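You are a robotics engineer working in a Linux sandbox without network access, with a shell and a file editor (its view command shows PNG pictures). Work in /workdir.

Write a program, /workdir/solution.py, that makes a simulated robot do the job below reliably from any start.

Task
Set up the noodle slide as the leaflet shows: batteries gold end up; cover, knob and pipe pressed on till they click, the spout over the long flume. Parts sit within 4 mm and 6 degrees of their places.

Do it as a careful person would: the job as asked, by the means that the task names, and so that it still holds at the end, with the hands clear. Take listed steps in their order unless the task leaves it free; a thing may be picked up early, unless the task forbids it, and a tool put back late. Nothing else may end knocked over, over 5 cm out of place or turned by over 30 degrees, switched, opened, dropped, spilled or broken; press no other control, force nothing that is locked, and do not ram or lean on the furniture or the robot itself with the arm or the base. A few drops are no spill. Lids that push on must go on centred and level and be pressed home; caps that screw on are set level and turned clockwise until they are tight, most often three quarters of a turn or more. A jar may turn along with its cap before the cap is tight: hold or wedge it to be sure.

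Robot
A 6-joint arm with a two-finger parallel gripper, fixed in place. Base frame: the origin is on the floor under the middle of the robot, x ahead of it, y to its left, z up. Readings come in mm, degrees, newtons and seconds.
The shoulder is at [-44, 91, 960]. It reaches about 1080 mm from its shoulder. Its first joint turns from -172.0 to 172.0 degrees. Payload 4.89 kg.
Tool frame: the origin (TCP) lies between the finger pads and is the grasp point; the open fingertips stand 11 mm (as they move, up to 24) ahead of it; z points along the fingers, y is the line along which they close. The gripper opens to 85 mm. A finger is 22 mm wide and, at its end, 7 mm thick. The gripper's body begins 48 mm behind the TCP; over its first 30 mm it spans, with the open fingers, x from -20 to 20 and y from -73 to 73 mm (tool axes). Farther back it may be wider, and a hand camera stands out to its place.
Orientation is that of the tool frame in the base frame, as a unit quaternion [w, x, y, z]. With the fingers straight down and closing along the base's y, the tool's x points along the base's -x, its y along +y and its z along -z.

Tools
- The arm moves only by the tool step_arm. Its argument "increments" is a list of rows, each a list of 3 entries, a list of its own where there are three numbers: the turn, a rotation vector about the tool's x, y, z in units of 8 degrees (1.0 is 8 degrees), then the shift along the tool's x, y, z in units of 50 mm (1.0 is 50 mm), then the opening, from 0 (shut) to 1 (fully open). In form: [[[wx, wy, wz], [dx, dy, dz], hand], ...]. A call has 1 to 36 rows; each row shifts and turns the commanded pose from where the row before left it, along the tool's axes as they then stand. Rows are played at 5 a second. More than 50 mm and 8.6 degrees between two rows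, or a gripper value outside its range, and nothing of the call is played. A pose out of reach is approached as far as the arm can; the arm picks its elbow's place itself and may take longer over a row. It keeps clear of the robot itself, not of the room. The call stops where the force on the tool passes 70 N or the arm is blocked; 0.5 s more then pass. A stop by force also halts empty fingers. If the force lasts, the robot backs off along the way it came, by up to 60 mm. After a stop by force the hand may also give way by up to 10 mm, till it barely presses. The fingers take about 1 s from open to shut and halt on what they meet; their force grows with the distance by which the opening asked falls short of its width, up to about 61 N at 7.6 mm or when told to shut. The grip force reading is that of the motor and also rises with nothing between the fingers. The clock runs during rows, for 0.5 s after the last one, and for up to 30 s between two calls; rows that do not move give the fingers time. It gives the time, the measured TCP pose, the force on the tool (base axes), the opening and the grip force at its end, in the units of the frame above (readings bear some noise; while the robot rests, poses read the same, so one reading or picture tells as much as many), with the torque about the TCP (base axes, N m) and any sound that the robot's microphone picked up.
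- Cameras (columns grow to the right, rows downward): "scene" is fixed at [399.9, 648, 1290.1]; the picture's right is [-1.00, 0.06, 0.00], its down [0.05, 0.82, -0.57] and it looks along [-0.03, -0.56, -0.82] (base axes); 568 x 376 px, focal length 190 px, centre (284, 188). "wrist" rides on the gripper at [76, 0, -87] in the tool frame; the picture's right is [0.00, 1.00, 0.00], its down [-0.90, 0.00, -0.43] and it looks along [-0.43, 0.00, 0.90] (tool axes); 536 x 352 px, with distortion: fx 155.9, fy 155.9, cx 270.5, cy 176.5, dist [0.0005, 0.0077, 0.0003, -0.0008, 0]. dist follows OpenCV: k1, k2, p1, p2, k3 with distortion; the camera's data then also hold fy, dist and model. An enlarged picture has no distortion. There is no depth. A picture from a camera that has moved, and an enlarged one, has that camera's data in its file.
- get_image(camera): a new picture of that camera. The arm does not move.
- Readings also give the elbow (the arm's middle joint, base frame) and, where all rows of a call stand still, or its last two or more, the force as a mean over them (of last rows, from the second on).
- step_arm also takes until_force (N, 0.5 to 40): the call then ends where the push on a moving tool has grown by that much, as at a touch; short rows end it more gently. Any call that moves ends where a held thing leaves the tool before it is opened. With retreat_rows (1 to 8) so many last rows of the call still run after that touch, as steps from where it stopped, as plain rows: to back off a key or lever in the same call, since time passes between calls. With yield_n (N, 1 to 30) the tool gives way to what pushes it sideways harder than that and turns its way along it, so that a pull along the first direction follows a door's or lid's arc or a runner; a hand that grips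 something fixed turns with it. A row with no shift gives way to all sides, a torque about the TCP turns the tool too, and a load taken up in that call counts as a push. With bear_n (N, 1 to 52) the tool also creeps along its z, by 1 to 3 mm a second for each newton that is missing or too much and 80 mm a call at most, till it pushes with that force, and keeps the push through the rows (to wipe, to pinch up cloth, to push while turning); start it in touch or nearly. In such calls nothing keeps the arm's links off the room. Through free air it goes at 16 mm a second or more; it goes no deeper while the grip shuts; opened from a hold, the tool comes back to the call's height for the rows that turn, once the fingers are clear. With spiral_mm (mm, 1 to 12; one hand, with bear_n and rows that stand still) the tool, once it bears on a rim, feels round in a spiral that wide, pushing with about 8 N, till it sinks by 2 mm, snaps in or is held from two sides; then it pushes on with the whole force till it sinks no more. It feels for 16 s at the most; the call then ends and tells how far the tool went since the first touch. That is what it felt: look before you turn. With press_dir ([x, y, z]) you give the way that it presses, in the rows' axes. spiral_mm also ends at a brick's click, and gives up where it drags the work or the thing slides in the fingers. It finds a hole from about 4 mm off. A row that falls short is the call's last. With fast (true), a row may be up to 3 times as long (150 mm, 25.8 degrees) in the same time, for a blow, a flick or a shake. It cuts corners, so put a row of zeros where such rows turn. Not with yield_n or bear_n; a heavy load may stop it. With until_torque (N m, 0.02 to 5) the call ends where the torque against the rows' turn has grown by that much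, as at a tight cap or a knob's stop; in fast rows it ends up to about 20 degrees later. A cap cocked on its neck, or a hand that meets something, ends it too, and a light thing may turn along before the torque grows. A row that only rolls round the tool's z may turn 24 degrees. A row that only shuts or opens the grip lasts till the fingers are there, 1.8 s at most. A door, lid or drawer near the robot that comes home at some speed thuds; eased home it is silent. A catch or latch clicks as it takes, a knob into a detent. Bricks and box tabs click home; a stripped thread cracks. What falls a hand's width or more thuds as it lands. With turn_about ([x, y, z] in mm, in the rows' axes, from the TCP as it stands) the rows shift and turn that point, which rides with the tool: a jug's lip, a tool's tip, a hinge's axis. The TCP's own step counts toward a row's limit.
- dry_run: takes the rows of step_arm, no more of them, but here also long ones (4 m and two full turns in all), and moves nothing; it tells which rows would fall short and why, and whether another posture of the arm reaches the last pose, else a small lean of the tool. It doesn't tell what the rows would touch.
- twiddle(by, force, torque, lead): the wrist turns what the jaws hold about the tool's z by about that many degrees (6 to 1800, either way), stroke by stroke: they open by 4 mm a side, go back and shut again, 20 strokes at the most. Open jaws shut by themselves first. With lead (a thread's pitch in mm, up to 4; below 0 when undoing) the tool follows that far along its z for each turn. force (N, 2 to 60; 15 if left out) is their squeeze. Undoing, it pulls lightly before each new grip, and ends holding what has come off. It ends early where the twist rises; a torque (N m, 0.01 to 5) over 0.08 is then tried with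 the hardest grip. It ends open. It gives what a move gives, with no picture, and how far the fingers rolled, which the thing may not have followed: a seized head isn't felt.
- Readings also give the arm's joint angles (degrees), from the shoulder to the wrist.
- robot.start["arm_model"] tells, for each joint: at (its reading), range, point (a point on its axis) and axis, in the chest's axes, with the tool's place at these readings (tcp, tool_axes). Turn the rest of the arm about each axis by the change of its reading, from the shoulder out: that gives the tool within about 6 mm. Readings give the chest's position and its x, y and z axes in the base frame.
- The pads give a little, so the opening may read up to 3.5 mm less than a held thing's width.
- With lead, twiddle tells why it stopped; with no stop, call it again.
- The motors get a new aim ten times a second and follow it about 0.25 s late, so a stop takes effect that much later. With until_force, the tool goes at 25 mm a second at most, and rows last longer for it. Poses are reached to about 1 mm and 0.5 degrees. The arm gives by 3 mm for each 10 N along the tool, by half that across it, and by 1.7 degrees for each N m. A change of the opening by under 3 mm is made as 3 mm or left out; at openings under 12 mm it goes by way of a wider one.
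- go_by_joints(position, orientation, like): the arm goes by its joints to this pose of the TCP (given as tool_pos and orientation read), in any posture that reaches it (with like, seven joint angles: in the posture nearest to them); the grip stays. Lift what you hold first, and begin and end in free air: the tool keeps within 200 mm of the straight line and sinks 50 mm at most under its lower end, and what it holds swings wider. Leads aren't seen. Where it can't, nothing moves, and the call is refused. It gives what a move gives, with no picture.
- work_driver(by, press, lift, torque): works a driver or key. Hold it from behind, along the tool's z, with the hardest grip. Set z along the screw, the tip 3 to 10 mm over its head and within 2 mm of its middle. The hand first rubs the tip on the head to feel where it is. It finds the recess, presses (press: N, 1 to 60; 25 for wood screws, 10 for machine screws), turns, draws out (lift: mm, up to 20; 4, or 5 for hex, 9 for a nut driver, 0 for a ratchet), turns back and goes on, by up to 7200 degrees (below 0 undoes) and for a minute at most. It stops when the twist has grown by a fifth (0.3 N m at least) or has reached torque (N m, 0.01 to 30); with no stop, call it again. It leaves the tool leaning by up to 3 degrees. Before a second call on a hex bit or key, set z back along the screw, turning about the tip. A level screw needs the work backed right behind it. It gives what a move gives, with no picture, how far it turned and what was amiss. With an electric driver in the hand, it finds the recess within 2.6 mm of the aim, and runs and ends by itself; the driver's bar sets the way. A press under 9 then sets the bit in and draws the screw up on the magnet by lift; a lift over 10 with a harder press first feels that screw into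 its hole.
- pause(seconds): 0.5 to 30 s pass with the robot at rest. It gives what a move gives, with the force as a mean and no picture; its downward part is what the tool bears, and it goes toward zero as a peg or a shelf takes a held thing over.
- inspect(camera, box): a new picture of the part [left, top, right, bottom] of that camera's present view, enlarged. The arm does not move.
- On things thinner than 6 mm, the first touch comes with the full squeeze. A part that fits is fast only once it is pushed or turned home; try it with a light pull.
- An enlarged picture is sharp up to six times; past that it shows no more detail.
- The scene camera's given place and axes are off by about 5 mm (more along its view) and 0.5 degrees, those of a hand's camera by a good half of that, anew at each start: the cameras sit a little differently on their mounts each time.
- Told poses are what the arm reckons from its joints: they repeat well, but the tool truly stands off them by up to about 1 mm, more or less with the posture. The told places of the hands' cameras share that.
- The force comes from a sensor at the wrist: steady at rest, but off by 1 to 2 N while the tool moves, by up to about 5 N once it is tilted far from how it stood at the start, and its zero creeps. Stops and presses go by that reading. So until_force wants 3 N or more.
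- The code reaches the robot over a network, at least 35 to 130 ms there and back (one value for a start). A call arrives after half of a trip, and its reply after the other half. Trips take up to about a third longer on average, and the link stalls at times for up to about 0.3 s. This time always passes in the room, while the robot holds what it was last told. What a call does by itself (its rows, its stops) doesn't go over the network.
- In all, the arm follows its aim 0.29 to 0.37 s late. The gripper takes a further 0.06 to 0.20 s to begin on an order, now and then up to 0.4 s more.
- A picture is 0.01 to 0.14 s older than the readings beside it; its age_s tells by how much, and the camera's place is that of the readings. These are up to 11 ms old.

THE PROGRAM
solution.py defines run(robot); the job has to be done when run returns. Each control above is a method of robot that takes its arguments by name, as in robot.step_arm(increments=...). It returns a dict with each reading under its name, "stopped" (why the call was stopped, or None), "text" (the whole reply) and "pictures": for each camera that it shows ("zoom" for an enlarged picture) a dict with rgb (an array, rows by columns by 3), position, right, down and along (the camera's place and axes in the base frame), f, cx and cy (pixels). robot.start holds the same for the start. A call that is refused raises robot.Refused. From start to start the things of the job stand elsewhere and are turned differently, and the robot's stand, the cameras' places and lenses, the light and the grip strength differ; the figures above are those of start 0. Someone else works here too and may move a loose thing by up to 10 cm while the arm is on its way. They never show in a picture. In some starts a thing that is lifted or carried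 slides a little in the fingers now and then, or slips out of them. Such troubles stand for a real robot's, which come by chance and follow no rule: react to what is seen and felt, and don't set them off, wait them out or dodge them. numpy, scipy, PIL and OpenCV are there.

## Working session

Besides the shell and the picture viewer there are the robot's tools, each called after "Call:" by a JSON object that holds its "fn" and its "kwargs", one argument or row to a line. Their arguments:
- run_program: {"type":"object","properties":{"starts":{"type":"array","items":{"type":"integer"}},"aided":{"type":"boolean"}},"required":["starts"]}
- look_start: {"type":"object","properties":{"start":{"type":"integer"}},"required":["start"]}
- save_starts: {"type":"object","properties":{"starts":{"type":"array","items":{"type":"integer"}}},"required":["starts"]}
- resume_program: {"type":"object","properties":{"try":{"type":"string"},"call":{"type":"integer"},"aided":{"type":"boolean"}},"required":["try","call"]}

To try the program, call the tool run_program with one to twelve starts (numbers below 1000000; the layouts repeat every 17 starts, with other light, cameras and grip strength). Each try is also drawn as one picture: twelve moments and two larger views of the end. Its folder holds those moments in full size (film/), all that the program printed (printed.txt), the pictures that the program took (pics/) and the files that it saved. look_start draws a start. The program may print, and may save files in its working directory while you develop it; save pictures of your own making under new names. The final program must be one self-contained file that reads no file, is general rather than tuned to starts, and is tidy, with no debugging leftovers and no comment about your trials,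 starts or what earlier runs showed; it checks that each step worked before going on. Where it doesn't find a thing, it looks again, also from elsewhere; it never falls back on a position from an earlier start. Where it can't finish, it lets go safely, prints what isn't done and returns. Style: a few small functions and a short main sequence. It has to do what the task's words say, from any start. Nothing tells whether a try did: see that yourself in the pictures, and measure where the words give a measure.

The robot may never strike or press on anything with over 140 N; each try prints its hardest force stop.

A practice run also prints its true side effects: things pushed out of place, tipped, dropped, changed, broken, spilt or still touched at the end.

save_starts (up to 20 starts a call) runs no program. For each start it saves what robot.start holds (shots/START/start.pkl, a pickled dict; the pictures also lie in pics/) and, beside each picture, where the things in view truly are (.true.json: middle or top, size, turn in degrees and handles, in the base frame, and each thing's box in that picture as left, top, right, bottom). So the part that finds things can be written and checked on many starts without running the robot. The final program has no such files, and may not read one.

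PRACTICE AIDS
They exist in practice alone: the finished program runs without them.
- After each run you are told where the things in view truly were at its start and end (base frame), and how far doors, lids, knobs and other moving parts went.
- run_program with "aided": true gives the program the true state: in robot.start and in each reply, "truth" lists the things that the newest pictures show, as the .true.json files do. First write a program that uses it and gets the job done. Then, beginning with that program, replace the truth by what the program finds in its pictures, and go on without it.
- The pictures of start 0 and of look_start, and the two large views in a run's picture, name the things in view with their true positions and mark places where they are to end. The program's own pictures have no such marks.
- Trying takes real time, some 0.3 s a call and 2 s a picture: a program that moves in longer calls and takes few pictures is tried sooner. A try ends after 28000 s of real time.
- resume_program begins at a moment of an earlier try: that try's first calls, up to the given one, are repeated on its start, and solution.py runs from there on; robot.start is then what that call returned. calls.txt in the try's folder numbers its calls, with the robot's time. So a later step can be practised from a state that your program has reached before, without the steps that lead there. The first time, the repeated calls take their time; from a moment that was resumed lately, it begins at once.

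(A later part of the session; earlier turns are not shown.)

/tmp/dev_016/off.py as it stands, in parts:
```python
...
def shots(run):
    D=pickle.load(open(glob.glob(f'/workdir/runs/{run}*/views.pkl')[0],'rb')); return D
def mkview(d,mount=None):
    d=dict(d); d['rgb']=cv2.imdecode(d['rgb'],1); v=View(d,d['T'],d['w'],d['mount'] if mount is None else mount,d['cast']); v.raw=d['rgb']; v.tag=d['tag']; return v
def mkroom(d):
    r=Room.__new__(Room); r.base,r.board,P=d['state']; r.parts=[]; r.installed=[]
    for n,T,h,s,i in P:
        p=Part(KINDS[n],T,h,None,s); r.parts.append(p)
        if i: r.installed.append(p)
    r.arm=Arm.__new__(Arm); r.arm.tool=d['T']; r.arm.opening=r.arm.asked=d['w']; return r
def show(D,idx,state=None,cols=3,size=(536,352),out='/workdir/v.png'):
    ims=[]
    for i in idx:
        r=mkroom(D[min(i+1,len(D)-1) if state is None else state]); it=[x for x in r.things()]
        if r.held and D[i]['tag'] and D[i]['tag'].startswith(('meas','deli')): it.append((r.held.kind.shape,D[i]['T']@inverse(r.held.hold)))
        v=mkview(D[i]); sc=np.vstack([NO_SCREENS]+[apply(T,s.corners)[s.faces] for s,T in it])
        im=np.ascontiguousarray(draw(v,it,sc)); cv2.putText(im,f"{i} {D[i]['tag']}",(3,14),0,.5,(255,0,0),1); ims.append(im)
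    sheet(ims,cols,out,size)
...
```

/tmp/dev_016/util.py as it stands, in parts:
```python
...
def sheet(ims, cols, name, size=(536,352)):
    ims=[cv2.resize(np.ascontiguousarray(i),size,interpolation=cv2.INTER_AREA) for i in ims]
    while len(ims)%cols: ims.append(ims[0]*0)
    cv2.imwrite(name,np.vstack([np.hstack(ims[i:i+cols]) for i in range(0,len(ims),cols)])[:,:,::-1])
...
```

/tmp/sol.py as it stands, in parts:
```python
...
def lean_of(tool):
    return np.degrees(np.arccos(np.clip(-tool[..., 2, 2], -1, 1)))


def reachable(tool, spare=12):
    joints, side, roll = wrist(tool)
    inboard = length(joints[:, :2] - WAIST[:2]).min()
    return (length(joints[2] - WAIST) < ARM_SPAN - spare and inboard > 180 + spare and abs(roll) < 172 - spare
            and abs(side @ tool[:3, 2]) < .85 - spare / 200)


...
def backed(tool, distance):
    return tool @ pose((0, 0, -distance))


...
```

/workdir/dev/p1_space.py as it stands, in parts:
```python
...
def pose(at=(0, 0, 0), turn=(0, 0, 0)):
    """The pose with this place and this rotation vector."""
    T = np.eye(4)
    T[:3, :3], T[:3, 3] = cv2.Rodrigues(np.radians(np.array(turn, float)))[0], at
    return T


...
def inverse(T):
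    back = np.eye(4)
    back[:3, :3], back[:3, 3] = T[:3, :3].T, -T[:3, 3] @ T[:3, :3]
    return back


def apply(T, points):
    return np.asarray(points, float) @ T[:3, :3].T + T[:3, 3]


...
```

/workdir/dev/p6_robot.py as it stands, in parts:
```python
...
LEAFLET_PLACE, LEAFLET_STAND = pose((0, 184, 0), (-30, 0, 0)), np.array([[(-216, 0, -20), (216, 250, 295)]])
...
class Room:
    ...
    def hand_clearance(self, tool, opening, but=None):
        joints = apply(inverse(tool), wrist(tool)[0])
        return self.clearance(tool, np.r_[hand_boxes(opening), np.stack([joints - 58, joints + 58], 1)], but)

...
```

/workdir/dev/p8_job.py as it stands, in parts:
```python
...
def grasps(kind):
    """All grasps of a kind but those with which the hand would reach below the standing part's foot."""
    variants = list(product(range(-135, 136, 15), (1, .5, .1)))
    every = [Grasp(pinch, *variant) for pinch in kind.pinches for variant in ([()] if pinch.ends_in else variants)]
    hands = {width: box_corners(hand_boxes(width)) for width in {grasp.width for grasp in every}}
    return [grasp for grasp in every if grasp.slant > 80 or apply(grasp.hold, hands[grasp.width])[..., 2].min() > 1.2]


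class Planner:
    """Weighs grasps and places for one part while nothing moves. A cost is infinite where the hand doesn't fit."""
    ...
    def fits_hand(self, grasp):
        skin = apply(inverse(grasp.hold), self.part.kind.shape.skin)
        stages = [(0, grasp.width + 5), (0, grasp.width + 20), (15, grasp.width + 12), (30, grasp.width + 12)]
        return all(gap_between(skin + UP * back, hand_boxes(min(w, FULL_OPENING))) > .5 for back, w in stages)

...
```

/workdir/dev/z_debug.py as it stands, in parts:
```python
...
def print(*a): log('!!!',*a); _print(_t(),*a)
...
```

```bash
cd /workdir && cat dev/p6_robot.py dev/p7_look.py
```

```text
# ---------------------------------------------------------------- the robot's controls

class Arm:
    """The robot's controls in terms of poses, with its newest readings."""

    def __init__(self, robot):
        self.robot, self.asked, self.clicks = robot, FULL_OPENING, 0
        self.lens = robot.start["pictures"]["wrist"]
        self.mount, self.cast = np.eye(4), None
        self.note(robot.start)

    def note(self, reply):
        w, x, y, z = reply["orientation"]
        self.tool = pose(reply["tool_pos"], Rotation.from_quat([x, y, z, w]).as_rotvec(degrees=True))
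        self.opening, self.force = reply["gripper_width"], np.array(reply.get("mean force", reply["force"]))
        self.clicks += "snap" in str(reply.get("heard"))

    @property
    def is_pinching(self):
        return self.opening > (self.asked + 1.5 if self.asked else .5)

    def play(self, poses, **options):
        """Goes through the poses. Tells why the robot stopped, if it did."""
        steps = [inverse(a) @ b for a, b in zip([self.tool, *poses], poses)]
        rows = [[(turn_of(step) / 8).tolist(), (step[:3, 3] / 50).tolist(), self.asked / FULL_OPENING] for step in steps]
        for first in range(0, len(rows), 36):
            try:
                reply = self.robot.step_arm(increments=rows[first:first + 36], **options)
            except self.robot.Refused as refusal:
                raise Trouble(f"a move was refused: {refusal}") from refusal
            self.note(reply)
            if reply["stopped"]:
                return reply["stopped"]
        return None

    def move(self, *goals, stride=45):
        """Goes through free air by way of the goals, and comes to rest at the last."""
        for _ in range(3):
            poses = [T for a, b in zip([self.tool, *goals], goals) for T in way(a, b, stride, 8)]
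            stop = self.play(poses + poses[-1:] * 2)
            if stop:
                raise Trouble(f"the arm {stop}")
            goals = goals[-1:]
            off = length(self.tool[:3, 3] - goals[0][:3, 3])
            if off < 2:
                return
        if off > 6:
            raise FellShort("the arm fell short of its pose")

    def feel(self, goal, force=4, stride=2):
        """Creeps to the goal or till it touches something. Tells whether it did."""
        stop = self.play(way(self.tool, goal, stride), until_force=force)
        if stop and "the force on the tool changed" not in stop:
            raise Trouble(f"the arm {stop}")
        return bool(stop)

    def feel_round(self):
        """Bears down lightly and circles till what the hand holds sinks in."""
        self.play([self.tool] * 3, bear_n=10, spiral_mm=4, press_dir=(-UP @ self.tool[:3, :3]).tolist())

    def grip(self, opening):
        self.asked = float(np.clip(opening, 0, FULL_OPENING))
        self.play([self.tool])

    def rest(self):
        self.play([self.tool] * 2)

    def view(self, point, half):
        """A picture that reaches at least half to each side of the point, as far as the camera allows."""
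        whole = np.array(self.lens["rgb"].shape[1::-1])
        local = apply(inverse(self.tool @ CAMERA), point)
        zoom = self.lens["f"] / max(local[2], 20)
        size = whole / 2 * np.clip(2 * half * zoom / whole[1], 1 / 6, 1)
        centre = np.clip(local[:2] * zoom + (self.lens["cx"], self.lens["cy"]), size, whole - size)
        box = np.r_[centre - size, centre + size].clip(0, np.tile(whole, 2)).tolist()
        picture = self.robot.inspect(camera="wrist", box=box)["pictures"]["zoom"]
        if self.cast is None:
            self.cast = colour_cast(picture["rgb"])
        return View(picture, self.tool, self.opening, self.mount, self.cast)


# ---------------------------------------------------------------- what is where

# In the board's frame: the table, the board, the side wall, the leaflets at the back, and the room that parts take up.
FURNITURE = np.array([[(-1500, -205, -800), (700, 900, -BOARD_THICKNESS)], [(-440, -165, -50), (440, 165, 0)],
                      [(650, -1500, -800), (900, 900, 1500)], [(-450, 375, -50), (450, 900, 290)]])
PARTS_SPACE = np.array([[(-640, -250, -BOARD_THICKNESS), (520, 220, 158)]])
LEAFLET_PLACE, LEAFLET_STAND = pose((0, 184, 0), (-30, 0, 0)), np.array([[(-216, 0, -20), (216, 250, 295)]])
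LATTICE = np.array(list(product(np.linspace(0, 1, 4), np.linspace(0, 1, 3), np.linspace(0, 1, 8))))


def gap_between(points, boxes, limit=30.):
    """How far the points keep off the boxes, up to the limit."""
    points, boxes = np.array(points.T, np.float32, order="C"), boxes[..., None].astype(np.float32)
    near = points[:, ((points > boxes.min((0, 1)) - limit) & (points < boxes.max((0, 1)) + limit)).all(0)].copy("C")
    return float(np.maximum(boxes[:, 0] - near, near - boxes[:, 1]).max(1).min(initial=limit))


@dataclass(eq=False)
class Part:
    """A part lies at its pose or is held, with hold as the tool's pose in its frame. With neither it is lost, and
    was last known to be near its trace."""
    kind: Kind
    pose: np.ndarray = None
    hold: np.ndarray = None
    trace: np.ndarray = None
    seat: np.ndarray = None
    has_clicked: bool = False
    deliveries: int = 0
    misses: list = field(default_factory=list)

    @property
    def middle(self):
        return apply(self.pose, self.kind.shape.middle)

    def lose(self, trace):
        self.pose, self.hold, self.trace = None, None, trace


class Room:
    """The robot and all that it knows of its surroundings."""

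    def __init__(self, robot):
        self.arm = Arm(robot)
        self.parts = [Part(kind) for kind in KINDS.values() for name, _ in STEPS if name == kind.name]
        self.installed = []
        self.base = self.board = None

    @property
    def held(self):
        return next((part for part in self.parts if part.hold is not None), None)

    @property
    def lost(self):
        return [part for part in self.parts if part.pose is None and part.hold is None]

    def shift_base(self, T):
        for part in self.installed:
            part.pose = T @ inverse(self.base) @ part.pose
        self.base = T

    def things(self, but=None):
        found = [(part.kind.shape, part.pose) for part in self.parts if part.pose is not None and part is not but]
        return found + [(BASE, self.base)] * (but is not BASE and self.base is not None)

    def screens(self, but=None, colours=COLOURS):
        """The triangles of all things but one."""
        things = self.things(but) + [(LEAFLET, self.board @ LEAFLET_PLACE)]
        if self.held and self.held is not but:
            things.append((self.held.kind.shape, self.arm.tool @ inverse(self.held.hold)))
        return np.vstack([apply(T, shape.corners)[shape.faces[np.isin(shape.face_colours, colours)]] for shape, T in things])

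    def clearance(self, T, boxes, but=None):
        """How far boxes, given in the frame T, keep off the furniture and all things but one."""
        points = apply(T, (boxes[:, :1] + LATTICE * (boxes[:, 1:] - boxes[:, :1])).reshape(-1, 3))
        solid = np.r_[FURNITURE, PARTS_SPACE] if self.lost else FURNITURE
        gaps = [gap_between(apply(inverse(self.board), points), solid),
                gap_between(apply(inverse(self.board @ LEAFLET_PLACE), points), LEAFLET_STAND)]
        for shape, at in self.things(but):
            local = inverse(T) @ at
            if gap_between(apply(local, [shape.middle]), boxes, 500) < shape.radius + 30:
                gaps.append(gap_between(apply(local, shape.skin), boxes))
        return min(gaps)

    def hand_clearance(self, tool, opening, but=None):
        joints = apply(inverse(tool), wrist(tool)[0])
        return self.clearance(tool, np.r_[hand_boxes(opening), np.stack([joints - 58, joints + 58], 1)], but)

    def load_clearance(self, tool):
        own = self.clearance(tool @ inverse(self.held.hold), self.held.kind.shape.box[None])
        return min(own, self.hand_clearance(tool, self.arm.opening))

    def travel(self, goal):
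        """Takes the empty hand to the goal on the lowest straight way that is clear."""
        start, opening = self.arm.tool, max(self.arm.opening, self.arm.asked)
        for height in min(start[2, 3], goal[2, 3]) + np.arange(0, 400, 20):
            first, last = (shifted(T, UP * max(0, height - T[2, 3])) for T in (start, goal))
            route = [within_reach(T) for T in [first, *way(first, last)]]
            if all(self.hand_clearance(T, opening) > 18 for T in route):
                return self.arm.move(route[0], *route, route[-1], goal)
        raise Trouble("no clear way for the hand")

    def carry(self, goal):
        """Takes the held part to the goal gently, keeping close over whatever lies on the way."""
        line = [self.arm.tool, *way(self.arm.tool, goal, 15, 4)]
        ends, stations = (line[0][2, 3], goal[2, 3]), np.arange(len(line))
        heights = np.r_[ends[0], np.full(len(line) - 2, min(ends)), ends[1]]

        @cache
        def at(station, height):
            tool = within_reach(shifted(line[station], UP * (height - line[station][2, 3])))
            return tool, self.load_clearance(tool)

        for _ in range(100):
            heights = (heights - 15 * abs(stations[:, None] - stations)).max(1)
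            route, gaps = zip(*map(at, stations, heights))
            if min(gaps) > 14:
                return self.arm.move(*route, goal, stride=22)
            heights += [(gap <= 14) * (18 - gap) for gap in gaps]
        raise Trouble(f"no clear way for the {self.held.kind.name}")


# ---------------------------------------------------------------- looking

SURE, NEW_FIND = .38, .45
SIGHT = pitch(8) @ DOWN @ pose(-CAMERA[:3, 3])
CLOSE_LOOKS = [(-60, 55), (0, 85), (60, 55)]


def ray(azimuth, slope):
    return (spin(azimuth) @ pitch(slope))[:3, 0]


def sighting(point, direction, distance, yaw):
    """The tool's pose at which the camera looks along a direction at a point, past the fingers."""
    return pose(point - direction * distance, turn_onto(-UP, direction)) @ spin(yaw) @ SIGHT


def viewpoint(room, point, wanted, roll, distance, taken):
    """The free pose from which the camera sees the point most nearly as wanted, and otherwise than before."""
    directions = [wanted] + [ray(azimuth, slope) for azimuth in range(0, 360, 20) for slope in (80, 68, 56, 44)]
    directions = [d for d in directions if all(angle_between(d, point - view.camera[:3, 3]) > 20 for view in taken)]
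    options = [(angle_between(d, wanted) / 10 + 4 * abs(far - 1) + abs(yaw) / 40, d, distance * far, roll + yaw)
               for d, far, yaw in product(directions, (1, .8, 1.25, 1.6), (0, -40, 40))]
    for _, direction, far, yaw in sorted(options, key=lambda option: option[0]):
        tool = sighting(point, direction, far, yaw)
        if reachable(tool) and room.hand_clearance(tool, FULL_OPENING) > 25:
            return tool
    raise Trouble("no place to look from")


def look(room, point, half, looks, distance, rolls=repeat(0)):
    """Views of a point, one for each (azimuth, slope) of the looks."""
    views = []
    room.arm.asked = FULL_OPENING
    for (azimuth, slope), roll in zip(looks, rolls):
        with suppress(FellShort):
            room.travel(viewpoint(room, point, ray(azimuth, slope), roll, distance, views))
        views.append(room.arm.view(point, half))
    return views


def varied(looks, attempt):
    """The looks as they are at first, and from other sides at later attempts."""
    return [(azimuth + (0, 35, -35)[attempt % 3], slope - 8 * (attempt % 2)) for azimuth, slope in looks]


def spot_base(room):
    """Finds the base from high above, and takes the board to lie under it."""
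    arm = room.arm
    for ahead, aside in [(600, 200), (600, -100), (600, 450), (750, 200), (480, 200)]:
        around = np.array([ahead, aside, 745.])
        high = within_reach(sighting(around, ray(0, 78), 500, 0))
        arm.move(within_reach(shifted(arm.tool, UP * max(0, high[2, 3] - arm.tool[2, 3]))), high)
        views = [arm.view(around, 330)]
        best = max((fitted(BASE, T, views, NO_SCREENS, 8, LEVEL) for T in search_base(views, around, 350)),
                   key=lambda found: found.worth)
        if best.share > SURE:
            room.base, room.board = best.pose, pose(best.pose[:3, 3]) @ spin(-90)
            return views
    raise Trouble("the base isn't to be seen")


def calibrate(room):
    """Measures the base, and with it how the camera truly sits on the hand."""
    views = spot_base(room)
    for attempt in range(3):
        looks = varied([(0, 45), (70, 55), (150, 75), (0, 85), (-120, 75), (-70, 55), (-10, 65)], attempt)
        views += look(room, room.base[:3, 3] + UP * 20, 150, looks, 340, (0, 50, 110, 0, -110, -50, 0))
        for reach in (12, 3):
            room.base = fit(BASE, room.base, views, NO_SCREENS, reach, LEVEL, calibrate=True)
        if match(BASE, room.base, views, NO_SCREENS).share > .55:
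            room.arm.mount = inverse(views[0].told) @ views[0].camera
            return
        views = spot_base(room)
    raise Trouble("the base can't be measured")


def survey(room, attempt):
    """Views of the whole board, which is measured in them."""
    views = []
    for station, along in enumerate((440, 220, 0, -220, -460)):
        looks = varied([(0, 88), (0, 58)], attempt)[::(-1) ** station]
        views += look(room, apply(room.board, (along, -25, 10)), 240, looks, 430)
    board = fitted(BOARD, search_board(views, room.base), views, room.screens(), 8, STANDING)
    if board.share > SURE:
        room.board = board.pose
    return views


def upright(room, T):
    """The nearest pose at which a part stands on the board or, beside that, on the table."""
    x, y, z = apply(inverse(room.board), T[:3, 3])
    rise = -z - BOARD_THICKNESS * (abs(x) > 440 or abs(y) > 165)
    return shifted(turned(T, turn_onto(T[:3, 2], UP), T[:3, 3]), UP * rise)


def is_standing(room, shape, T):
    return tilt_of(T) < 400 / shape.radius and abs(upright(room, T)[2, 3] - T[2, 3]) < 4.5


def settled(room, part, T, views, screens, reach):
    """The match near a pose, at which the part can rest: standing if it nearly does, a flume on both its feet."""
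    shape, views = part.kind.shape, best_views(views, apply(T, part.kind.shape.middle))
    if shape in (SHORT_FLUME, LONG_FLUME) and tilt_of(T) < 35:
        T = turned(T, T[:3, 0] * -heading(T[2, 2:0:-1]), apply(T, UP * 48))
        T = fit(shape, T, views, screens, reach, (20, 20, 20, .01, 20, 20), T[:3, :3])
    else:
        T = fit(shape, T, views, screens, reach)
    if is_standing(room, shape, T):
        return fitted(shape, upright(room, T), views, screens, 3, STANDING)
    return match(shape, T, views, screens)


def best_match(room, part, views, box, expected=()):
    """The best match for a part within a box of the board's frame, or None. Standing upright is likeliest."""
    kind, screens = part.kind, room.screens(part)
    others = KDTree(np.vstack([apply(T, shape.skin) for shape, T in room.things(part)]))

    def worth(found):
        is_taken = (others.query(apply(found.pose, kind.shape.skin[::7]))[0] < 2.5).mean() > .35
        return found.worth + .05 * found.lines * is_standing(room, kind.shape, found.pose) - 1e4 * is_taken

    def best_of(starts, reach):
        stood_up = [fit(kind.shape, upright(room, T), best_views(views, T[:3, 3]), screens, 10, STANDING)
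                    for T in starts if tilt_of(T) < 10]
        return max((settled(room, part, T, views, screens, reach) for T in starts + stood_up), key=worth, default=None)

    known = room.screens(part, kind.colours)
    best = best_of([*expected, *guesses(kind, views, room.board @ pose(box[0]), box[1] - box[0], known)], 8)
    for _ in range(3):
        if best is None or kind.spins == ANY_TURN and is_standing(room, kind.shape, best.pose):
            break
        rival = best_of(look_alikes(kind, best.pose), 5)
        if worth(rival) < worth(best) + .01 * best.lines:
            break
        best = rival
    return best if best and best.share > NEW_FIND and worth(best) > 0 else None


def box_round(room, point, half):
    x, y, _ = apply(inverse(room.board), point)
    return np.array([(x - half, y - half, -BOARD_THICKNESS), (x + half, y + half, 220)])


def find_lost(room):
    """Looks for the lost parts, near their traces and over the whole board in turn."""
    for attempt in range(6):
        if not room.lost:
            return
        trace = room.lost[0].trace
        if attempt % 2 == 0 and trace is not None:
            around = np.r_[trace[:2], room.board[2, 3] + 25]
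            views, box = look(room, around, 180, varied(CLOSE_LOOKS, attempt // 2), 380), box_round(room, around, 200)
        else:
            views, box = survey(room, attempt), PARTS_SPACE[0]
        check_others(room, views)
        for part in room.lost:
            found = best_match(room, part, views, box)
            part.pose = found and found.pose
    if room.lost:
        raise Trouble(f"the {room.lost[0].kind.name} isn't to be found")


def check_others(room, views, but=None):
    """Measures the loose parts in view again; those that aren't where they were count as lost."""
    for part in room.parts:
        if part.pose is None or part is but or part in room.installed:
            continue
        showing = best_views(views, part.middle)
        if len(showing) > 1 and match(part.kind.shape, part.pose, showing, room.screens(part)).share < SURE:
            found = settled(room, part, part.pose, showing, room.screens(part), 6)
            if found.share > SURE:
                part.pose = found.pose
            elif found.lines > part.kind.shape.radius * 3:
                part.lose(part.middle)


def check_base(room, views):
    """Measures the base again, and searches for it if it isn't where it was. Tells whether it was."""
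    found = fitted(BASE, room.base, views, room.screens(BASE), 4, (8, 8, .7, .01, .01, 3))
    if found.share > SURE:
        room.shift_base(found.pose)
    return found.share > SURE


def find_base(room):
    for attempt in range(3):
        views = look(room, room.base[:3, 3], 240, varied(CLOSE_LOOKS, attempt), 450)
        starts = [room.base, *search_base(views, room.base[:3, 3], 130)]
        best = max((fitted(BASE, T, views, NO_SCREENS, 8, LEVEL) for T in starts), key=lambda found: found.worth)
        if best.share > .3:
            room.shift_base(best.pose)
            if check_base(room, views):
                return
    raise Trouble("the base isn't to be found")


def misfit(room, part):
    """How far a part is off its seat, in mm and in degrees."""
    error = inverse(room.base @ part.seat) @ part.pose
    twist = 0 if part.kind.spins == ANY_TURN else min(abs(wrapped(heading(error[:3, 0]) - s)) for s in part.kind.spins)
    middle = (0, 0, part.kind.shape.middle[2])
    return length(apply(error, middle) - middle), max(tilt_of(error), twist)


def is_seated(room, part):
    distance, angle = misfit(room, part)
    return distance < 3 and angle < 3.5


def locate(room, part, attempt):
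    """Measures a part from close by, and checks what lies round it."""
    find_lost(room)
    shape, expected, is_on_base = part.kind.shape, part.middle, misfit(room, part)[0] < 30
    half = shape.radius + (50 if is_on_base else 100)
    views = look(room, expected, half, varied(CLOSE_LOOKS, attempt), max(280, 2.2 * half))
    if is_on_base and not check_base(room, views):
        find_base(room)
        raise Trouble("the base has been moved")
    check_others(room, views, part)
    found = fitted(shape, part.pose, views, room.screens(part), 4, (5, 5, 5, 4, 4, 4))
    if not (is_on_base and found.share > SURE):
        found = best_match(room, part, views, box_round(room, expected, half + 10), [part.pose])
    if found is None:
        part.lose(expected)
    else:
        part.pose = found.pose
    if room.lost or length(part.middle - expected) > 30:
        raise Trouble(f"the {[*room.lost, part][0].kind.name} isn't where it was")


def review(room):
    """Looks the whole slide over. A part that isn't in its seat no longer counts as installed."""
    views = look(room, room.base[:3, 3] + UP * 60, 170, [(-60, 50), (0, 85), (60, 50), (0, 45)], 380)
    if not check_base(room, views):
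        find_base(room)
        return review(room)
    for part in [part for part in room.installed if part.kind.name not in COVERED]:
        found = fitted(part.kind.shape, part.pose, views, room.screens(part), 4, (5, 5, 5, 4, 4, 4))
        part.pose = found.pose
        if found.share < SURE or not is_seated(room, part):
            room.installed.remove(part)
```

```bash
cd /workdir && cat dev/off.py dev/z_debug.py dev/t_chain.py; ls runs/018_start82 runs/018_start82/film; grep -n "cup" runs/018_start82/log.txt | tail -70 | head -30
```

```text
import sys,pickle,time,glob; sys.path.insert(0,'/workdir/dev')
from util import sheet
src=''.join(open(f).read() for f in sorted(glob.glob('/workdir/dev/p[0-9]_*.py')))
open('/tmp/sol.py','w').write(src)
exec(compile(src,'/tmp/sol.py','exec'))
np.set_printoptions(suppress=True,linewidth=200)
STARTS=(0,1,2,5,6,7,8,9,10,13,14,15)
def load(i,mount=np.eye(4)):
    T,D=pickle.load(open(f'/workdir/runs/008_start{i}/data.pkl','rb'))
    V=[]; cast=colour_cast(D[0]['rgb'])
    for d in D:
        v=View(d,d['T'],d['w'],mount,cast); v.tag=d['tag']; v.raw=d['rgb']; V.append(v)
    return T,V
def draw(v,items,screens=NO_SCREENS,flip=True):
    im=(v.raw if hasattr(v,'raw') else v.rgb.clip(0,255).astype(np.uint8)).copy()
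    for s,T in items:
        for p in v.project(apply(T,outline(s,T,v,screens,900).points))[0]: im[int(round(p[1])),int(round(p[0]))]=(255,0,255)
    return im[::-1,::-1] if flip else im
NAMES={'basin':'noodle basin','strainer':'noodle strainer','pipe':'spout pipe','battery':'pump battery','cup':'dipping cup','knob':'flow knob','cover':'battery cover'}
def layout(i):
    import re
    txt=open('/workdir/layouts.txt').read().split('== ')[i%17+1].split('\n')[1:]; out=[]
    for l in txt:
        m=re.match(r'\s+([a-z ]+) (\[.*?\]) (\[.*?\]) (\S+) (\S+) ',l)
        if m: out.append(dict(name=m[1],centre=eval(m[2]),yaw=float(m[4]),tilt=float(m[5])))
    return out
def terr(kind,T,TT):
    c=apply(T,kind.shape.middle); t=min([t for t in TT if t['name']==NAMES.get(kind.name,kind.name)],key=lambda t:length(c-t['centre']))
    return length(c-t['centre']),tilt_of(T)-t['tilt'],t
def shots(run):
    D=pickle.load(open(glob.glob(f'/workdir/runs/{run}*/views.pkl')[0],'rb')); return D
def mkview(d,mount=None):
    d=dict(d); d['rgb']=cv2.imdecode(d['rgb'],1); v=View(d,d['T'],d['w'],d['mount'] if mount is None else mount,d['cast']); v.raw=d['rgb']; v.tag=d['tag']; return v
def mkroom(d):
    r=Room.__new__(Room); r.base,r.board,P=d['state']; r.parts=[]; r.installed=[]
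    for n,T,h,s,i in P:
        p=Part(KINDS[n],T,h,None,s); r.parts.append(p)
        if i: r.installed.append(p)
    r.arm=Arm.__new__(Arm); r.arm.tool=d['T']; r.arm.opening=r.arm.asked=d['w']; return r
def show(D,idx,state=None,cols=3,size=(536,352),out='/workdir/v.png'):
    ims=[]
    for i in idx:
        r=mkroom(D[min(i+1,len(D)-1) if state is None else state]); it=[x for x in r.things()]
        if r.held and D[i]['tag'] and D[i]['tag'].startswith(('meas','deli')): it.append((r.held.kind.shape,D[i]['T']@inverse(r.held.hold)))
        v=mkview(D[i]); sc=np.vstack([NO_SCREENS]+[apply(T,s.corners)[s.faces] for s,T in it])
        im=np.ascontiguousarray(draw(v,it,sc)); cv2.putText(im,f"{i} {D[i]['tag']}",(3,14),0,.5,(255,0,0),1); ims.append(im)
    sheet(ims,cols,out,size)
def truthpose(kind,t,roll=0):
    off={'short flume':13.4,'long flume':12.5,'pipe':17.75}.get(kind.name,0)
    h={'battery':25,'pipe':75}.get(kind.name,kind.shape.middle[2])
    R=spin(t['yaw']); return shifted(R,np.array(t['centre'])-apply(R,(off,0,h)))
def crop(v,im,p,half,size=400):
    c=v.project(p)[0]; h=half*v.scale(p); k=size/(2*h)
    M=np.array([[-k,0,size/2+k*c[0]],[0,-k,size/2+k*c[1]]])
    return cv2.warpAffine(im,M,(size,size),flags=cv2.INTER_CUBIC),M
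def detail(v,shape,T,screens=NO_SCREENS,size=400,marks=True,label=''):
    im,M=crop(v,v.raw,apply(T,shape.middle),shape.radius*1.25,size)
    L=outline(shape,T,v,screens)
    if len(L.points) and marks:
        gap,w,_,g=edge_terms(shape,T,v,L,1); ok=w*ramp(abs(gap),.5+1.2*g,.3+.5*g)
        for p,o in zip(v.project(apply(T,L.points))[0],ok):
            q=M@np.r_[p,1]; cv2.circle(im,(int(round(q[0])),int(round(q[1]))),1,(255,0,255) if o<.33 else (255,160,0) if o<.66 else (0,255,255),-1)
    cv2.putText(im,label,(3,14),0,.5,(255,0,0),1)
    return im
def closeups(s):
    D=shots(f'012_start{s}'); TT=layout(s); out=[]
    for i in range(17,62,3):
        k=KINDS[D[i]['tag'][6:]]; V=[mkview(d) for d in D[i:i+3]]
        ts=[t for t in TT if t['name']==NAMES.get(k.name,k.name)]
        t=min(ts,key=lambda t:sum(length(v.project(np.array(t['centre']))[0]-v.size/2) for v in V))
        out.append((k,t,V))
    return mkroom(D[20]),out


# ---- development logging
import pickle, time, traceback
_LOG=[]; _R={}; _SHOT=[]
def _t(): return '%4.0f'%_R.get('t',0)
def _f(T): return None if T is None else (T[:3,3].round(1).tolist(), 'yaw %.1f tilt %.1f'%(heading(T[:3,0]),tilt_of(T)))
import re
def log(*a): _LOG.append(re.sub(r"np\.\w+\((.*?)\)|np\.|'|, None",r'\1',' '.join(map(str,(_t(),'c%d'%_R.get('n',0),*a)))))
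_note=Arm.note
def note(s,rep):
    _note(s,rep); _R['t']=rep['t']; _R['n']=_R.get('n',-1)+1; _R['rep']=rep
    if rep.get('heard'): log('   heard',rep['heard'],'F',rep['force'])
    if rep.get('stopped') and 'changed by as much' not in rep['stopped']: log('   stop',rep['stopped'],rep.get('the tool went since the first touch',''))
    if 'short' in rep['text'] and 'flume' not in rep['text']: log('   TEXT',rep['text'][:200])
Arm.note=note
_view=Arm.view
def view(s,p,h):
    insp=s.robot.inspect; got={}
    class R:
        def inspect(_,**k): got['r']=insp(**k); return got['r']
    r=s.robot; s.robot=R()
    try: v=_view(s,p,h)
    finally: s.robot=r
    _R.setdefault('truth',[]).extend(got['r'].get('truth') or []); _R['n']+=1; z=dict(got['r']['pictures']['zoom']); z['rgb']=cv2.imencode('.jpg',z['rgb'],[cv2.IMWRITE_JPEG_QUALITY,97,cv2.IMWRITE_JPEG_SAMPLING_FACTOR,cv2.IMWRITE_JPEG_SAMPLING_FACTOR_444])[1]
    room=_R['room']
    z.update(T=s.tool,w=s.opening,mount=s.mount,cast=s.cast,tag=_R.get('tag'),t=_R['t'],state=(room.base,room.board,[(q.kind.name,q.pose,q.hold,q.seat,q in room.installed) for q in room.parts]))
    _R['v']=v; v.i=len(_SHOT); _SHOT.append(z); return v
Arm.view=view
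def _wrap(name,after):
    f=globals()[name]
    def g(*a,**k):
        old=_R.get('tag'); t0=time.process_time(); n0=len(_SHOT)
        if name in('locate','pick','measure_hold','deliver','survey','review','calibrate','find_lost'): _R['tag']=name+' '+(a[1].kind.name if len(a)>1 and isinstance(a[1],Part) else '')
        try: r=f(*a,**k)
        finally: _R['tag']=old
        m=after(r,*a,**k)
        if m: log(name,m,'[%.0fs v%d]'%(time.process_time()-t0,n0)); 
        return r
    globals()[name]=g
_fitted=fitted
def fitted(*a):
    r=_fitted(*a); _R['last']=r; return r
def _sh(): return 'share %.2f'%_R['last'].share
_wrap('calibrate',lambda r,room:(_f(room.base),room.arm.mount[:3,3].round(1)))
_wrap('best_match',lambda r,room,p,*a:(p.kind.name,r and (round(r.share,2),apply(r.pose,p.kind.shape.middle).round(1).tolist(),_f(r.pose)[1])))
_wrap('locate',lambda r,room,p,*a:(p.kind.name,_sh(),np.round(misfit(room,p),1).tolist()))
_wrap('pick',lambda r,room,p:(p.kind.name,_sh(),'lean %.0f slant %.0f roll %.0f w %.1f'%(lean_of(room.arm.tool),lean_of(p.hold),roll_of(room.arm.tool),room.arm.opening),_R.__setitem__('hold',p.hold)))
_wrap('measure_hold',lambda r,room,p:(r,'share %.2f'%match(p.kind.shape,room.arm.tool@inverse(p.hold),[_R['v']],room.screens(p)).share,(inverse(_R['hold'])@p.hold)[:3,3].round(1).tolist(),turn_of(inverse(_R['hold'])@p.hold).round(1).tolist()))
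_wrap('check_base',lambda r,room,v:(r,_sh(),_f(room.base)))
_wrap('lower',lambda r,room,p,goal,lead:(r,lead,((room.arm.tool@inverse(p.hold))[:3,3]-goal[:3,3]).round(1).tolist(),'lean %.0f'%lean_of(room.arm.tool)))
_wrap('review',lambda r,room:[(p.kind.name[:8],np.round(misfit(room,p),1).tolist(),p in room.installed) for p in room.parts])
_feel=Arm.feel
def feel(s,goal,*a):
    r=_feel(s,goal,*a)
    if r and (_R.get('tag') or '').startswith('deliver'): log('   touch at %.1f'%(s.tool[2,3]-goal[2,3]-6),'F',s.force.round(0).tolist())
    return r
Arm.feel=feel
_wrap('press_home',lambda r,room,p:(p.kind.name,p.has_clicked))
_wrap('deliver',lambda r,room,p:None)
_grip=Arm.grip
def grip(s,o):
    _grip(s,o)
    if o<=0 or abs(s.opening-s.asked)>.6 and o>s.opening: log('   grip asked %.1f reads %.1f'%(s.asked,s.opening))
Arm.grip=grip
_print=print
def print(*a): log('!!!',*a); _print(_t(),*a)
_init=Room.__init__
def init(s,r): _R['room']=s; _init(s,r)
Room.__init__=init
_run=run
def run(robot):
    try: _run(robot)
    except Exception: log(traceback.format_exc()); _print(traceback.format_exc()[-700:])
    finally:
        open('log.txt','w').write('\n'.join(_LOG)+'\n'); pickle.dump(_SHOT,open('views.pkl','wb')); _print('cpu %.0f, %d pictures'%(time.process_time(),len(_SHOT)))
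# plans pick / set-down chains for parts that lie anywhere
from off import *
import cProfile
def chain(room,p,seat):
    out=[]; p.seat=seat
    for k in range(5):
        g,o=Planner(room,p).grasp(); tool=p.pose@g.hold
        ex=g.is_exact; g=g.squeezed; p.hold,p.pose=g.hold,None; room.arm.tool=tool; room.arm.opening=g.width; P=Planner(room,p)
        c,goal,_=P.to_seat(g.hold,g.width) if ex else (np.inf,0,0); how='seat'
        if c==np.inf: c,goal,_=P.to_spot(g.hold,g.width); how='spot'
        room.arm.move=lambda *a,**k: None
        room.carry(shifted(goal@g.hold,UP*(20+p.kind.lead*(how=='seat'))))
        out.append('w%.0f s%d l%.0f>%s'%(g.width,g.slant,lean_of(tool),'SEAT' if how=='seat' else '(%.0f,%.0f)t%.0f'%(*goal[:2,3],tilt_of(goal))))
        p.hold,p.pose=None,goal
        if how=='seat': return out
    return out+['LOOP']
def state_for(D,name):
    i=[i for i,d in enumerate(D) if d['tag']=='locate '+name][0]; return mkroom(D[i])
if __name__=='__main__':
  rng=np.random.default_rng(int(sys.argv[1])); runs=['015_start44','015_start47','015_start38','015_start49','015_start50']; DD={r:shots(r) for r in runs}
  for name in sys.argv[3:]:
    name=name.replace('_',' ')
    for n in range(int(sys.argv[2])):
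        run=runs[rng.integers(len(runs))]; room=state_for(DD[run],name)
        p=[q for q in room.parts if q.kind.name==name and q not in room.installed][0]; seat=[s for k,s in STEPS if k==name][0]
        for _ in range(300):
            lie=[l for l in p.kind.lies if l[0]!=20][rng.integers(len([l for l in p.kind.lies if l[0]!=20]))]
            if lie[0]==0 and rng.random()<.8 or lie[0]>100 and rng.random()<.7: continue
            T=room.board@pose((rng.uniform(-430,430),rng.uniform(-160,150),0))@spin(rng.uniform(0,360))@pitch(lie[0])@spin(lie[1])
            x,y,_=apply(inverse(room.base),T[:3,3]); z=room.board[2,3]+16*(abs(x)<165 and abs(y)<105)
            T=shifted(T,UP*(z-apply(T,p.kind.shape.corners)[:,2].min()))
            if room.clearance(shifted(T,UP*2),p.kind.shape.box[None],p)>1 or min(KDTree(np.vstack([apply(A,s.skin) for s,A in room.things(p)])).query(apply(shifted(T,UP*2),p.kind.shape.skin))[0])>1.5: break
        p.pose=T; t=time.process_time(); m=p.middle
        try: r=' '.join(chain(room,p,seat))
        except Trouble as e: r='FAIL '+str(e)
        print(name,run[-2:],lie,m.round().tolist(),'r%.0f'%length((m-WAIST)[:2]),r,'%.0fs'%(time.process_time()-t),flush=True)
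runs/018_start82:
calls.txt
film
film.png
log.txt
pics
printed.txt
solution.py
views.pkl

runs/018_start82/film:
00_0s.png
01_40s.png
02_114s.png
03_174s.png
04_258s.png
05_365s.png
06_514s.png
07_728s.png
08_997s.png
09_1177s.png
10_1396s.png
11_1607s.png
179:1173 c517 pick (cup, share 0.87, lean 13 slant 15 roll -50 w 55.6) [1s v171]
181:1176 c518 !!! cup: the arm stopped in row 12: the held thing left the tool; the commanded pose is now the measured one
182:1191 c527 best_match (cup, (0.76, [824.3, -32.9, 753.2], yaw -59.8 tilt 83.0)) [7s v175]
183:1210 c533 best_match (cup, (0.84, [823.1, -31.8, 754.8], yaw -2.7 tilt 83.7)) [4s v178]
184:1210 c533 locate (cup, share 0.05, [327.3, 83.7]) [5s v175]
185:1210 c533 !!! cup: no room to grip the cup
186:1229 c539 best_match (cup, (0.97, [823.7, -32.1, 753.7], yaw -35.9 tilt 84.1)) [5s v181]
187:1229 c539 locate (cup, share 0.97, [328.1, 84.1]) [5s v178]
188:1229 c539 !!! cup: no room to grip the cup
189:1250 c545 best_match (cup, (0.67, [823.3, -32.1, 754.2], yaw -83.0 tilt 84.2)) [7s v184]
190:1250 c545 locate (cup, share 0.08, [327.7, 84.2]) [7s v181]
191:1250 c545 !!! cup: no room to grip the cup
192:1271 c551 best_match (cup, (0.79, [822.9, -31.7, 754.7], yaw -2.0 tilt 83.4)) [4s v187]
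193:1271 c551 locate (cup, share 0.04, [327.1, 83.4]) [4s v184]
194:1271 c551 !!! cup: no room to grip the cup
195:1290 c557 best_match (cup, (0.9, [823.9, -32.4, 753.7], yaw -10.4 tilt 83.6)) [4s v190]
196:1290 c557 locate (cup, share 0.94, [328.4, 83.6]) [4s v187]
197:1290 c557 !!! cup: no room to grip the cup
198:1307 c563 best_match (cup, (0.78, [822.9, -31.8, 754.1], yaw -20.3 tilt 84.1)) [4s v193]
199:1307 c563 locate (cup, share 0.02, [327.2, 84.1]) [4s v190]
200:1307 c563 !!! cup: no room to grip the cup
201:1325 c569 best_match (cup, (0.86, [823.0, -31.8, 754.8], yaw 9.5 tilt 83.9)) [4s v196]
202:1325 c569 locate (cup, share 0.05, [327.2, 83.9]) [4s v193]
203:1325 c569 !!! cup: no room to grip the cup
204:1343 c575 best_match (cup, (0.96, [823.8, -32.1, 753.3], yaw -10.6 tilt 84.2)) [5s v199]
205:1343 c575 locate (cup, share 0.96, [328.3, 84.2]) [5s v196]
206:1343 c575 !!! cup: no room to grip the cup
207:1364 c581 best_match (cup, (0.65, [823.6, -32.0, 754.3], yaw -31.2 tilt 84.1)) [4s v202]
208:1364 c581 locate (cup, share 0.09, [327.9, 84.1]) [4s v199]
209:1364 c581 !!! cup: no room to grip the cup
```

```bash
cd /workdir/dev && export OMP_NUM_THREADS=1 && cat > /tmp/a.py <<'E'
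from off import *
D=shots('018_start82')
show(D,[175,176,177,178,179,180],state=182)
r=mkroom(D[182]); print(r.board.round(2)); 
for p in r.parts:
    if p.kind.name=='cup': print(p.pose.round(2), apply(inverse(r.board),p.middle))
E
cp /tmp/a.py a_tmp.py; python3 a_tmp.py
```

```text
[[ -0.     1.     0.   584.73]
 [ -1.    -0.     0.   199.85]
 [  0.    -0.     1.   743.48]
 [  0.     0.     0.     1.  ]]
[[  0.09   0.75   0.65 808.61]
 [ -0.06   0.66  -0.75 -14.7 ]
 [ -0.99   0.02   0.1  751.3 ]
 [  0.     0.     0.     1.  ]] [231.3792325  239.52580334  10.18840839]
[[  0.86   0.51   0.04 511.45]
 [ -0.51   0.86  -0.   140.94]
 [ -0.03  -0.02   1.   760.37]
 [  0.     0.     0.     1.  ]] [ 59.15406169 -72.31418703  40.02143296]
```

View /workdir/v.png

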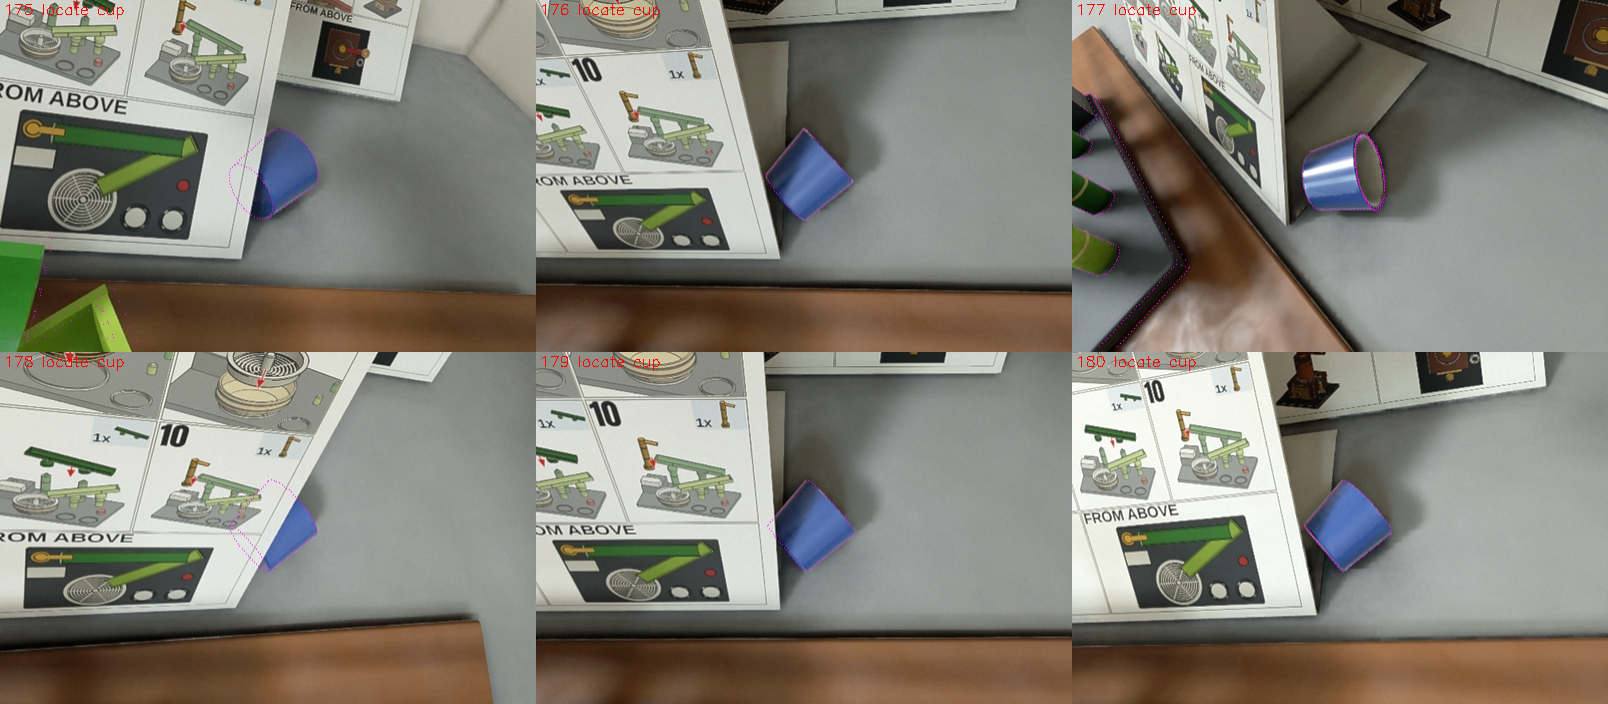

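```bash
cd /workdir && for d in runs/01[3-8]_start*; do awk -v d=$(basename $d) '/!!!.*left the tool/{name=$4; sub(":","",name); want=1} want&&/best_match/&&/tilt/{print d, $0; want=0}' $d/log.txt 2>/dev/null; done | cut -c1-130
```

```text
014_start40  163 c59 best_match (battery, (0.85, [517.1, 35.7, 783.2], yaw 105.6 tilt 0.7)) [3s v25]
014_start40  978 c417 best_match (long flume, (0.76, [594.5, 492.7, 773.0], yaw -4.9 tilt 0.0)) [7s v141]
014_start42 1135 c496 best_match (cup, (0.84, [489.1, 12.5, 767.9], yaw 134.2 tilt 83.9)) [3s v157]
014_start43  598 c265 best_match (short pillar, (0.94, [473.4, 224.5, 772.4], yaw -87.3 tilt 0.0)) [3s v85]
014_start43 1156 c488 best_match (long flume, (0.78, [712.0, 600.8, 772.5], yaw -34.9 tilt 0.0)) [6s v159]
015_start52  218 c82 best_match (battery, (0.93, [487.9, 110.6, 756.0], yaw -73.2 tilt 89.7)) [2s v34]
015_start52  269 c103 best_match (battery, (0.93, [491.4, 56.3, 756.4], yaw 92.1 tilt 90.2)) [2s v41]
016_start43  191 c72 best_match (battery, (0.93, [572.0, 211.4, 775.5], yaw 100.2 tilt 80.6)) [3s v32]
016_start65  160 c58 best_match (battery, (0.9, [545.0, 233.8, 772.4], yaw -161.7 tilt 89.4)) [2s v25]
017_start51  262 c105 best_match (cover, (0.97, [619.7, 317.8, 775.2], yaw -130.3 tilt 5.9)) [3s v43]
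017_start54  840 c383 best_match (long flume, (0.8, [527.2, 461.4, 772.9], yaw -38.6 tilt 0.0)) [5s v130]
017_start54  891 c404 best_match (long flume, (0.77, [536.8, 454.4, 772.9], yaw -32.4 tilt 0.0)) [5s v137]
017_start60  214 c83 best_match (battery, (0.94, [560.1, 179.7, 775.0], yaw -126.4 tilt 84.3)) [2s v34]
018_start120  217 c84 best_match (battery, (0.94, [686.2, 372.0, 772.1], yaw 19.1 tilt 90.4)) [3s v34]
018_start120  275 c105 best_match (battery, (0.97, [590.4, 201.1, 771.4], yaw 2.6 tilt 88.1)) [3s v41]
018_start120  422 c168 best_match (cover, (0.96, [616.6, 197.6, 771.9], yaw -158.4 tilt 0.3)) [5s v62]
018_start62  210 c81 best_match (battery, (0.89, [551.7, 249.0, 773.2], yaw 124.7 tilt 89.2)) [3s v34]
018_start62 1205 c523 best_match (cup, (0.84, [520.0, 75.5, 786.4], yaw -75.4 tilt 10.0)) [4s v169]
018_start63 1135 c492 best_match (cup, (0.75, [553.1, -82.5, 768.2], yaw 171.3 tilt 83.2)) [4s v165]
018_start64  370 c155 best_match (knob, (0.94, [573.7, -186.9, 755.2], yaw -72.5 tilt 84.6)) [3s v55]
018_start82 1191 c527 best_match (cup, (0.76, [824.3, -32.9, 753.2], yaw -59.8 tilt 83.0)) [7s v175]
```

```bash
cd /workdir/dev && export OMP_NUM_THREADS=1 && cat > a_tmp.py <<'E'
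from off import *
D=shots('018_start82')
idx=[i for i in range(175,len(D)) if i%3==0][:4]
ims=[np.ascontiguousarray(mkview(D[i]).raw[::-1,::-1]) for i in idx]
sheet(ims[:2],2,'/workdir/v.png',(804,528))
r=mkroom(D[182]); p=[p for p in r.parts if p.kind.name=='cup' and p not in r.installed][0]
P=Planner(r,p); rows=[]
for g in grasps(p.kind):
    T=p.pose@g.hold
    if lean_of(T)<58 and reachable(T) and reachable(backed(T,50)):
        o=g.width+7
        a=min(r.hand_clearance(backed(T,b),o,p) for b in (0,25,50))
        rows.append((a,lean_of(T),g.slant,g.width,P.fits_hand(g)))
rows.sort(reverse=True); print(len(rows)); print(np.round([x for x in rows if x[4]][:8],1))
LEAFLET_STAND[0,1,1]=5
rows=[]
for g in grasps(p.kind):
    T=p.pose@g.hold
    if lean_of(T)<58 and reachable(T) and reachable(backed(T,50)):
        o=g.width+7
        a=min(r.hand_clearance(backed(T,b),o,p) for b in (0,25,50))
        rows.append((a,lean_of(T),g.slant,g.width,P.fits_hand(g)))
rows.sort(reverse=True); print(len(rows)); print(np.round([x for x in rows if x[4]][:8],1))
E
python3 a_tmp.py
```

```text
463
[[ 0.5 38.1 60.  56.   1. ]
 [-1.6 47.7 45.  56.   1. ]
 [-2.2 31.4 60.  56.   1. ]
 [-4.8 47.7 45.  56.   1. ]
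 [-4.9 45.8 60.  56.   1. ]
 [-5.  41.7 90.  56.   1. ]
 [-5.  41.7 90.  56.   1. ]
 [-6.8 41.7 90.  56.   1. ]]
463
[[ 7.4 26.4 60.  49.   1. ]
 [ 6.2 31.4 60.  56.   1. ]
 [ 5.  22.9 75.  56.   1. ]
 [ 4.4 22.9 75.  56.   1. ]
 [ 2.3 14.4 75.  56.   1. ]
 [ 2.3 14.4 75.  56.   1. ]
 [ 1.4 14.4 75.  56.   1. ]
 [ 0.5 38.1 60.  56.   1. ]]
```

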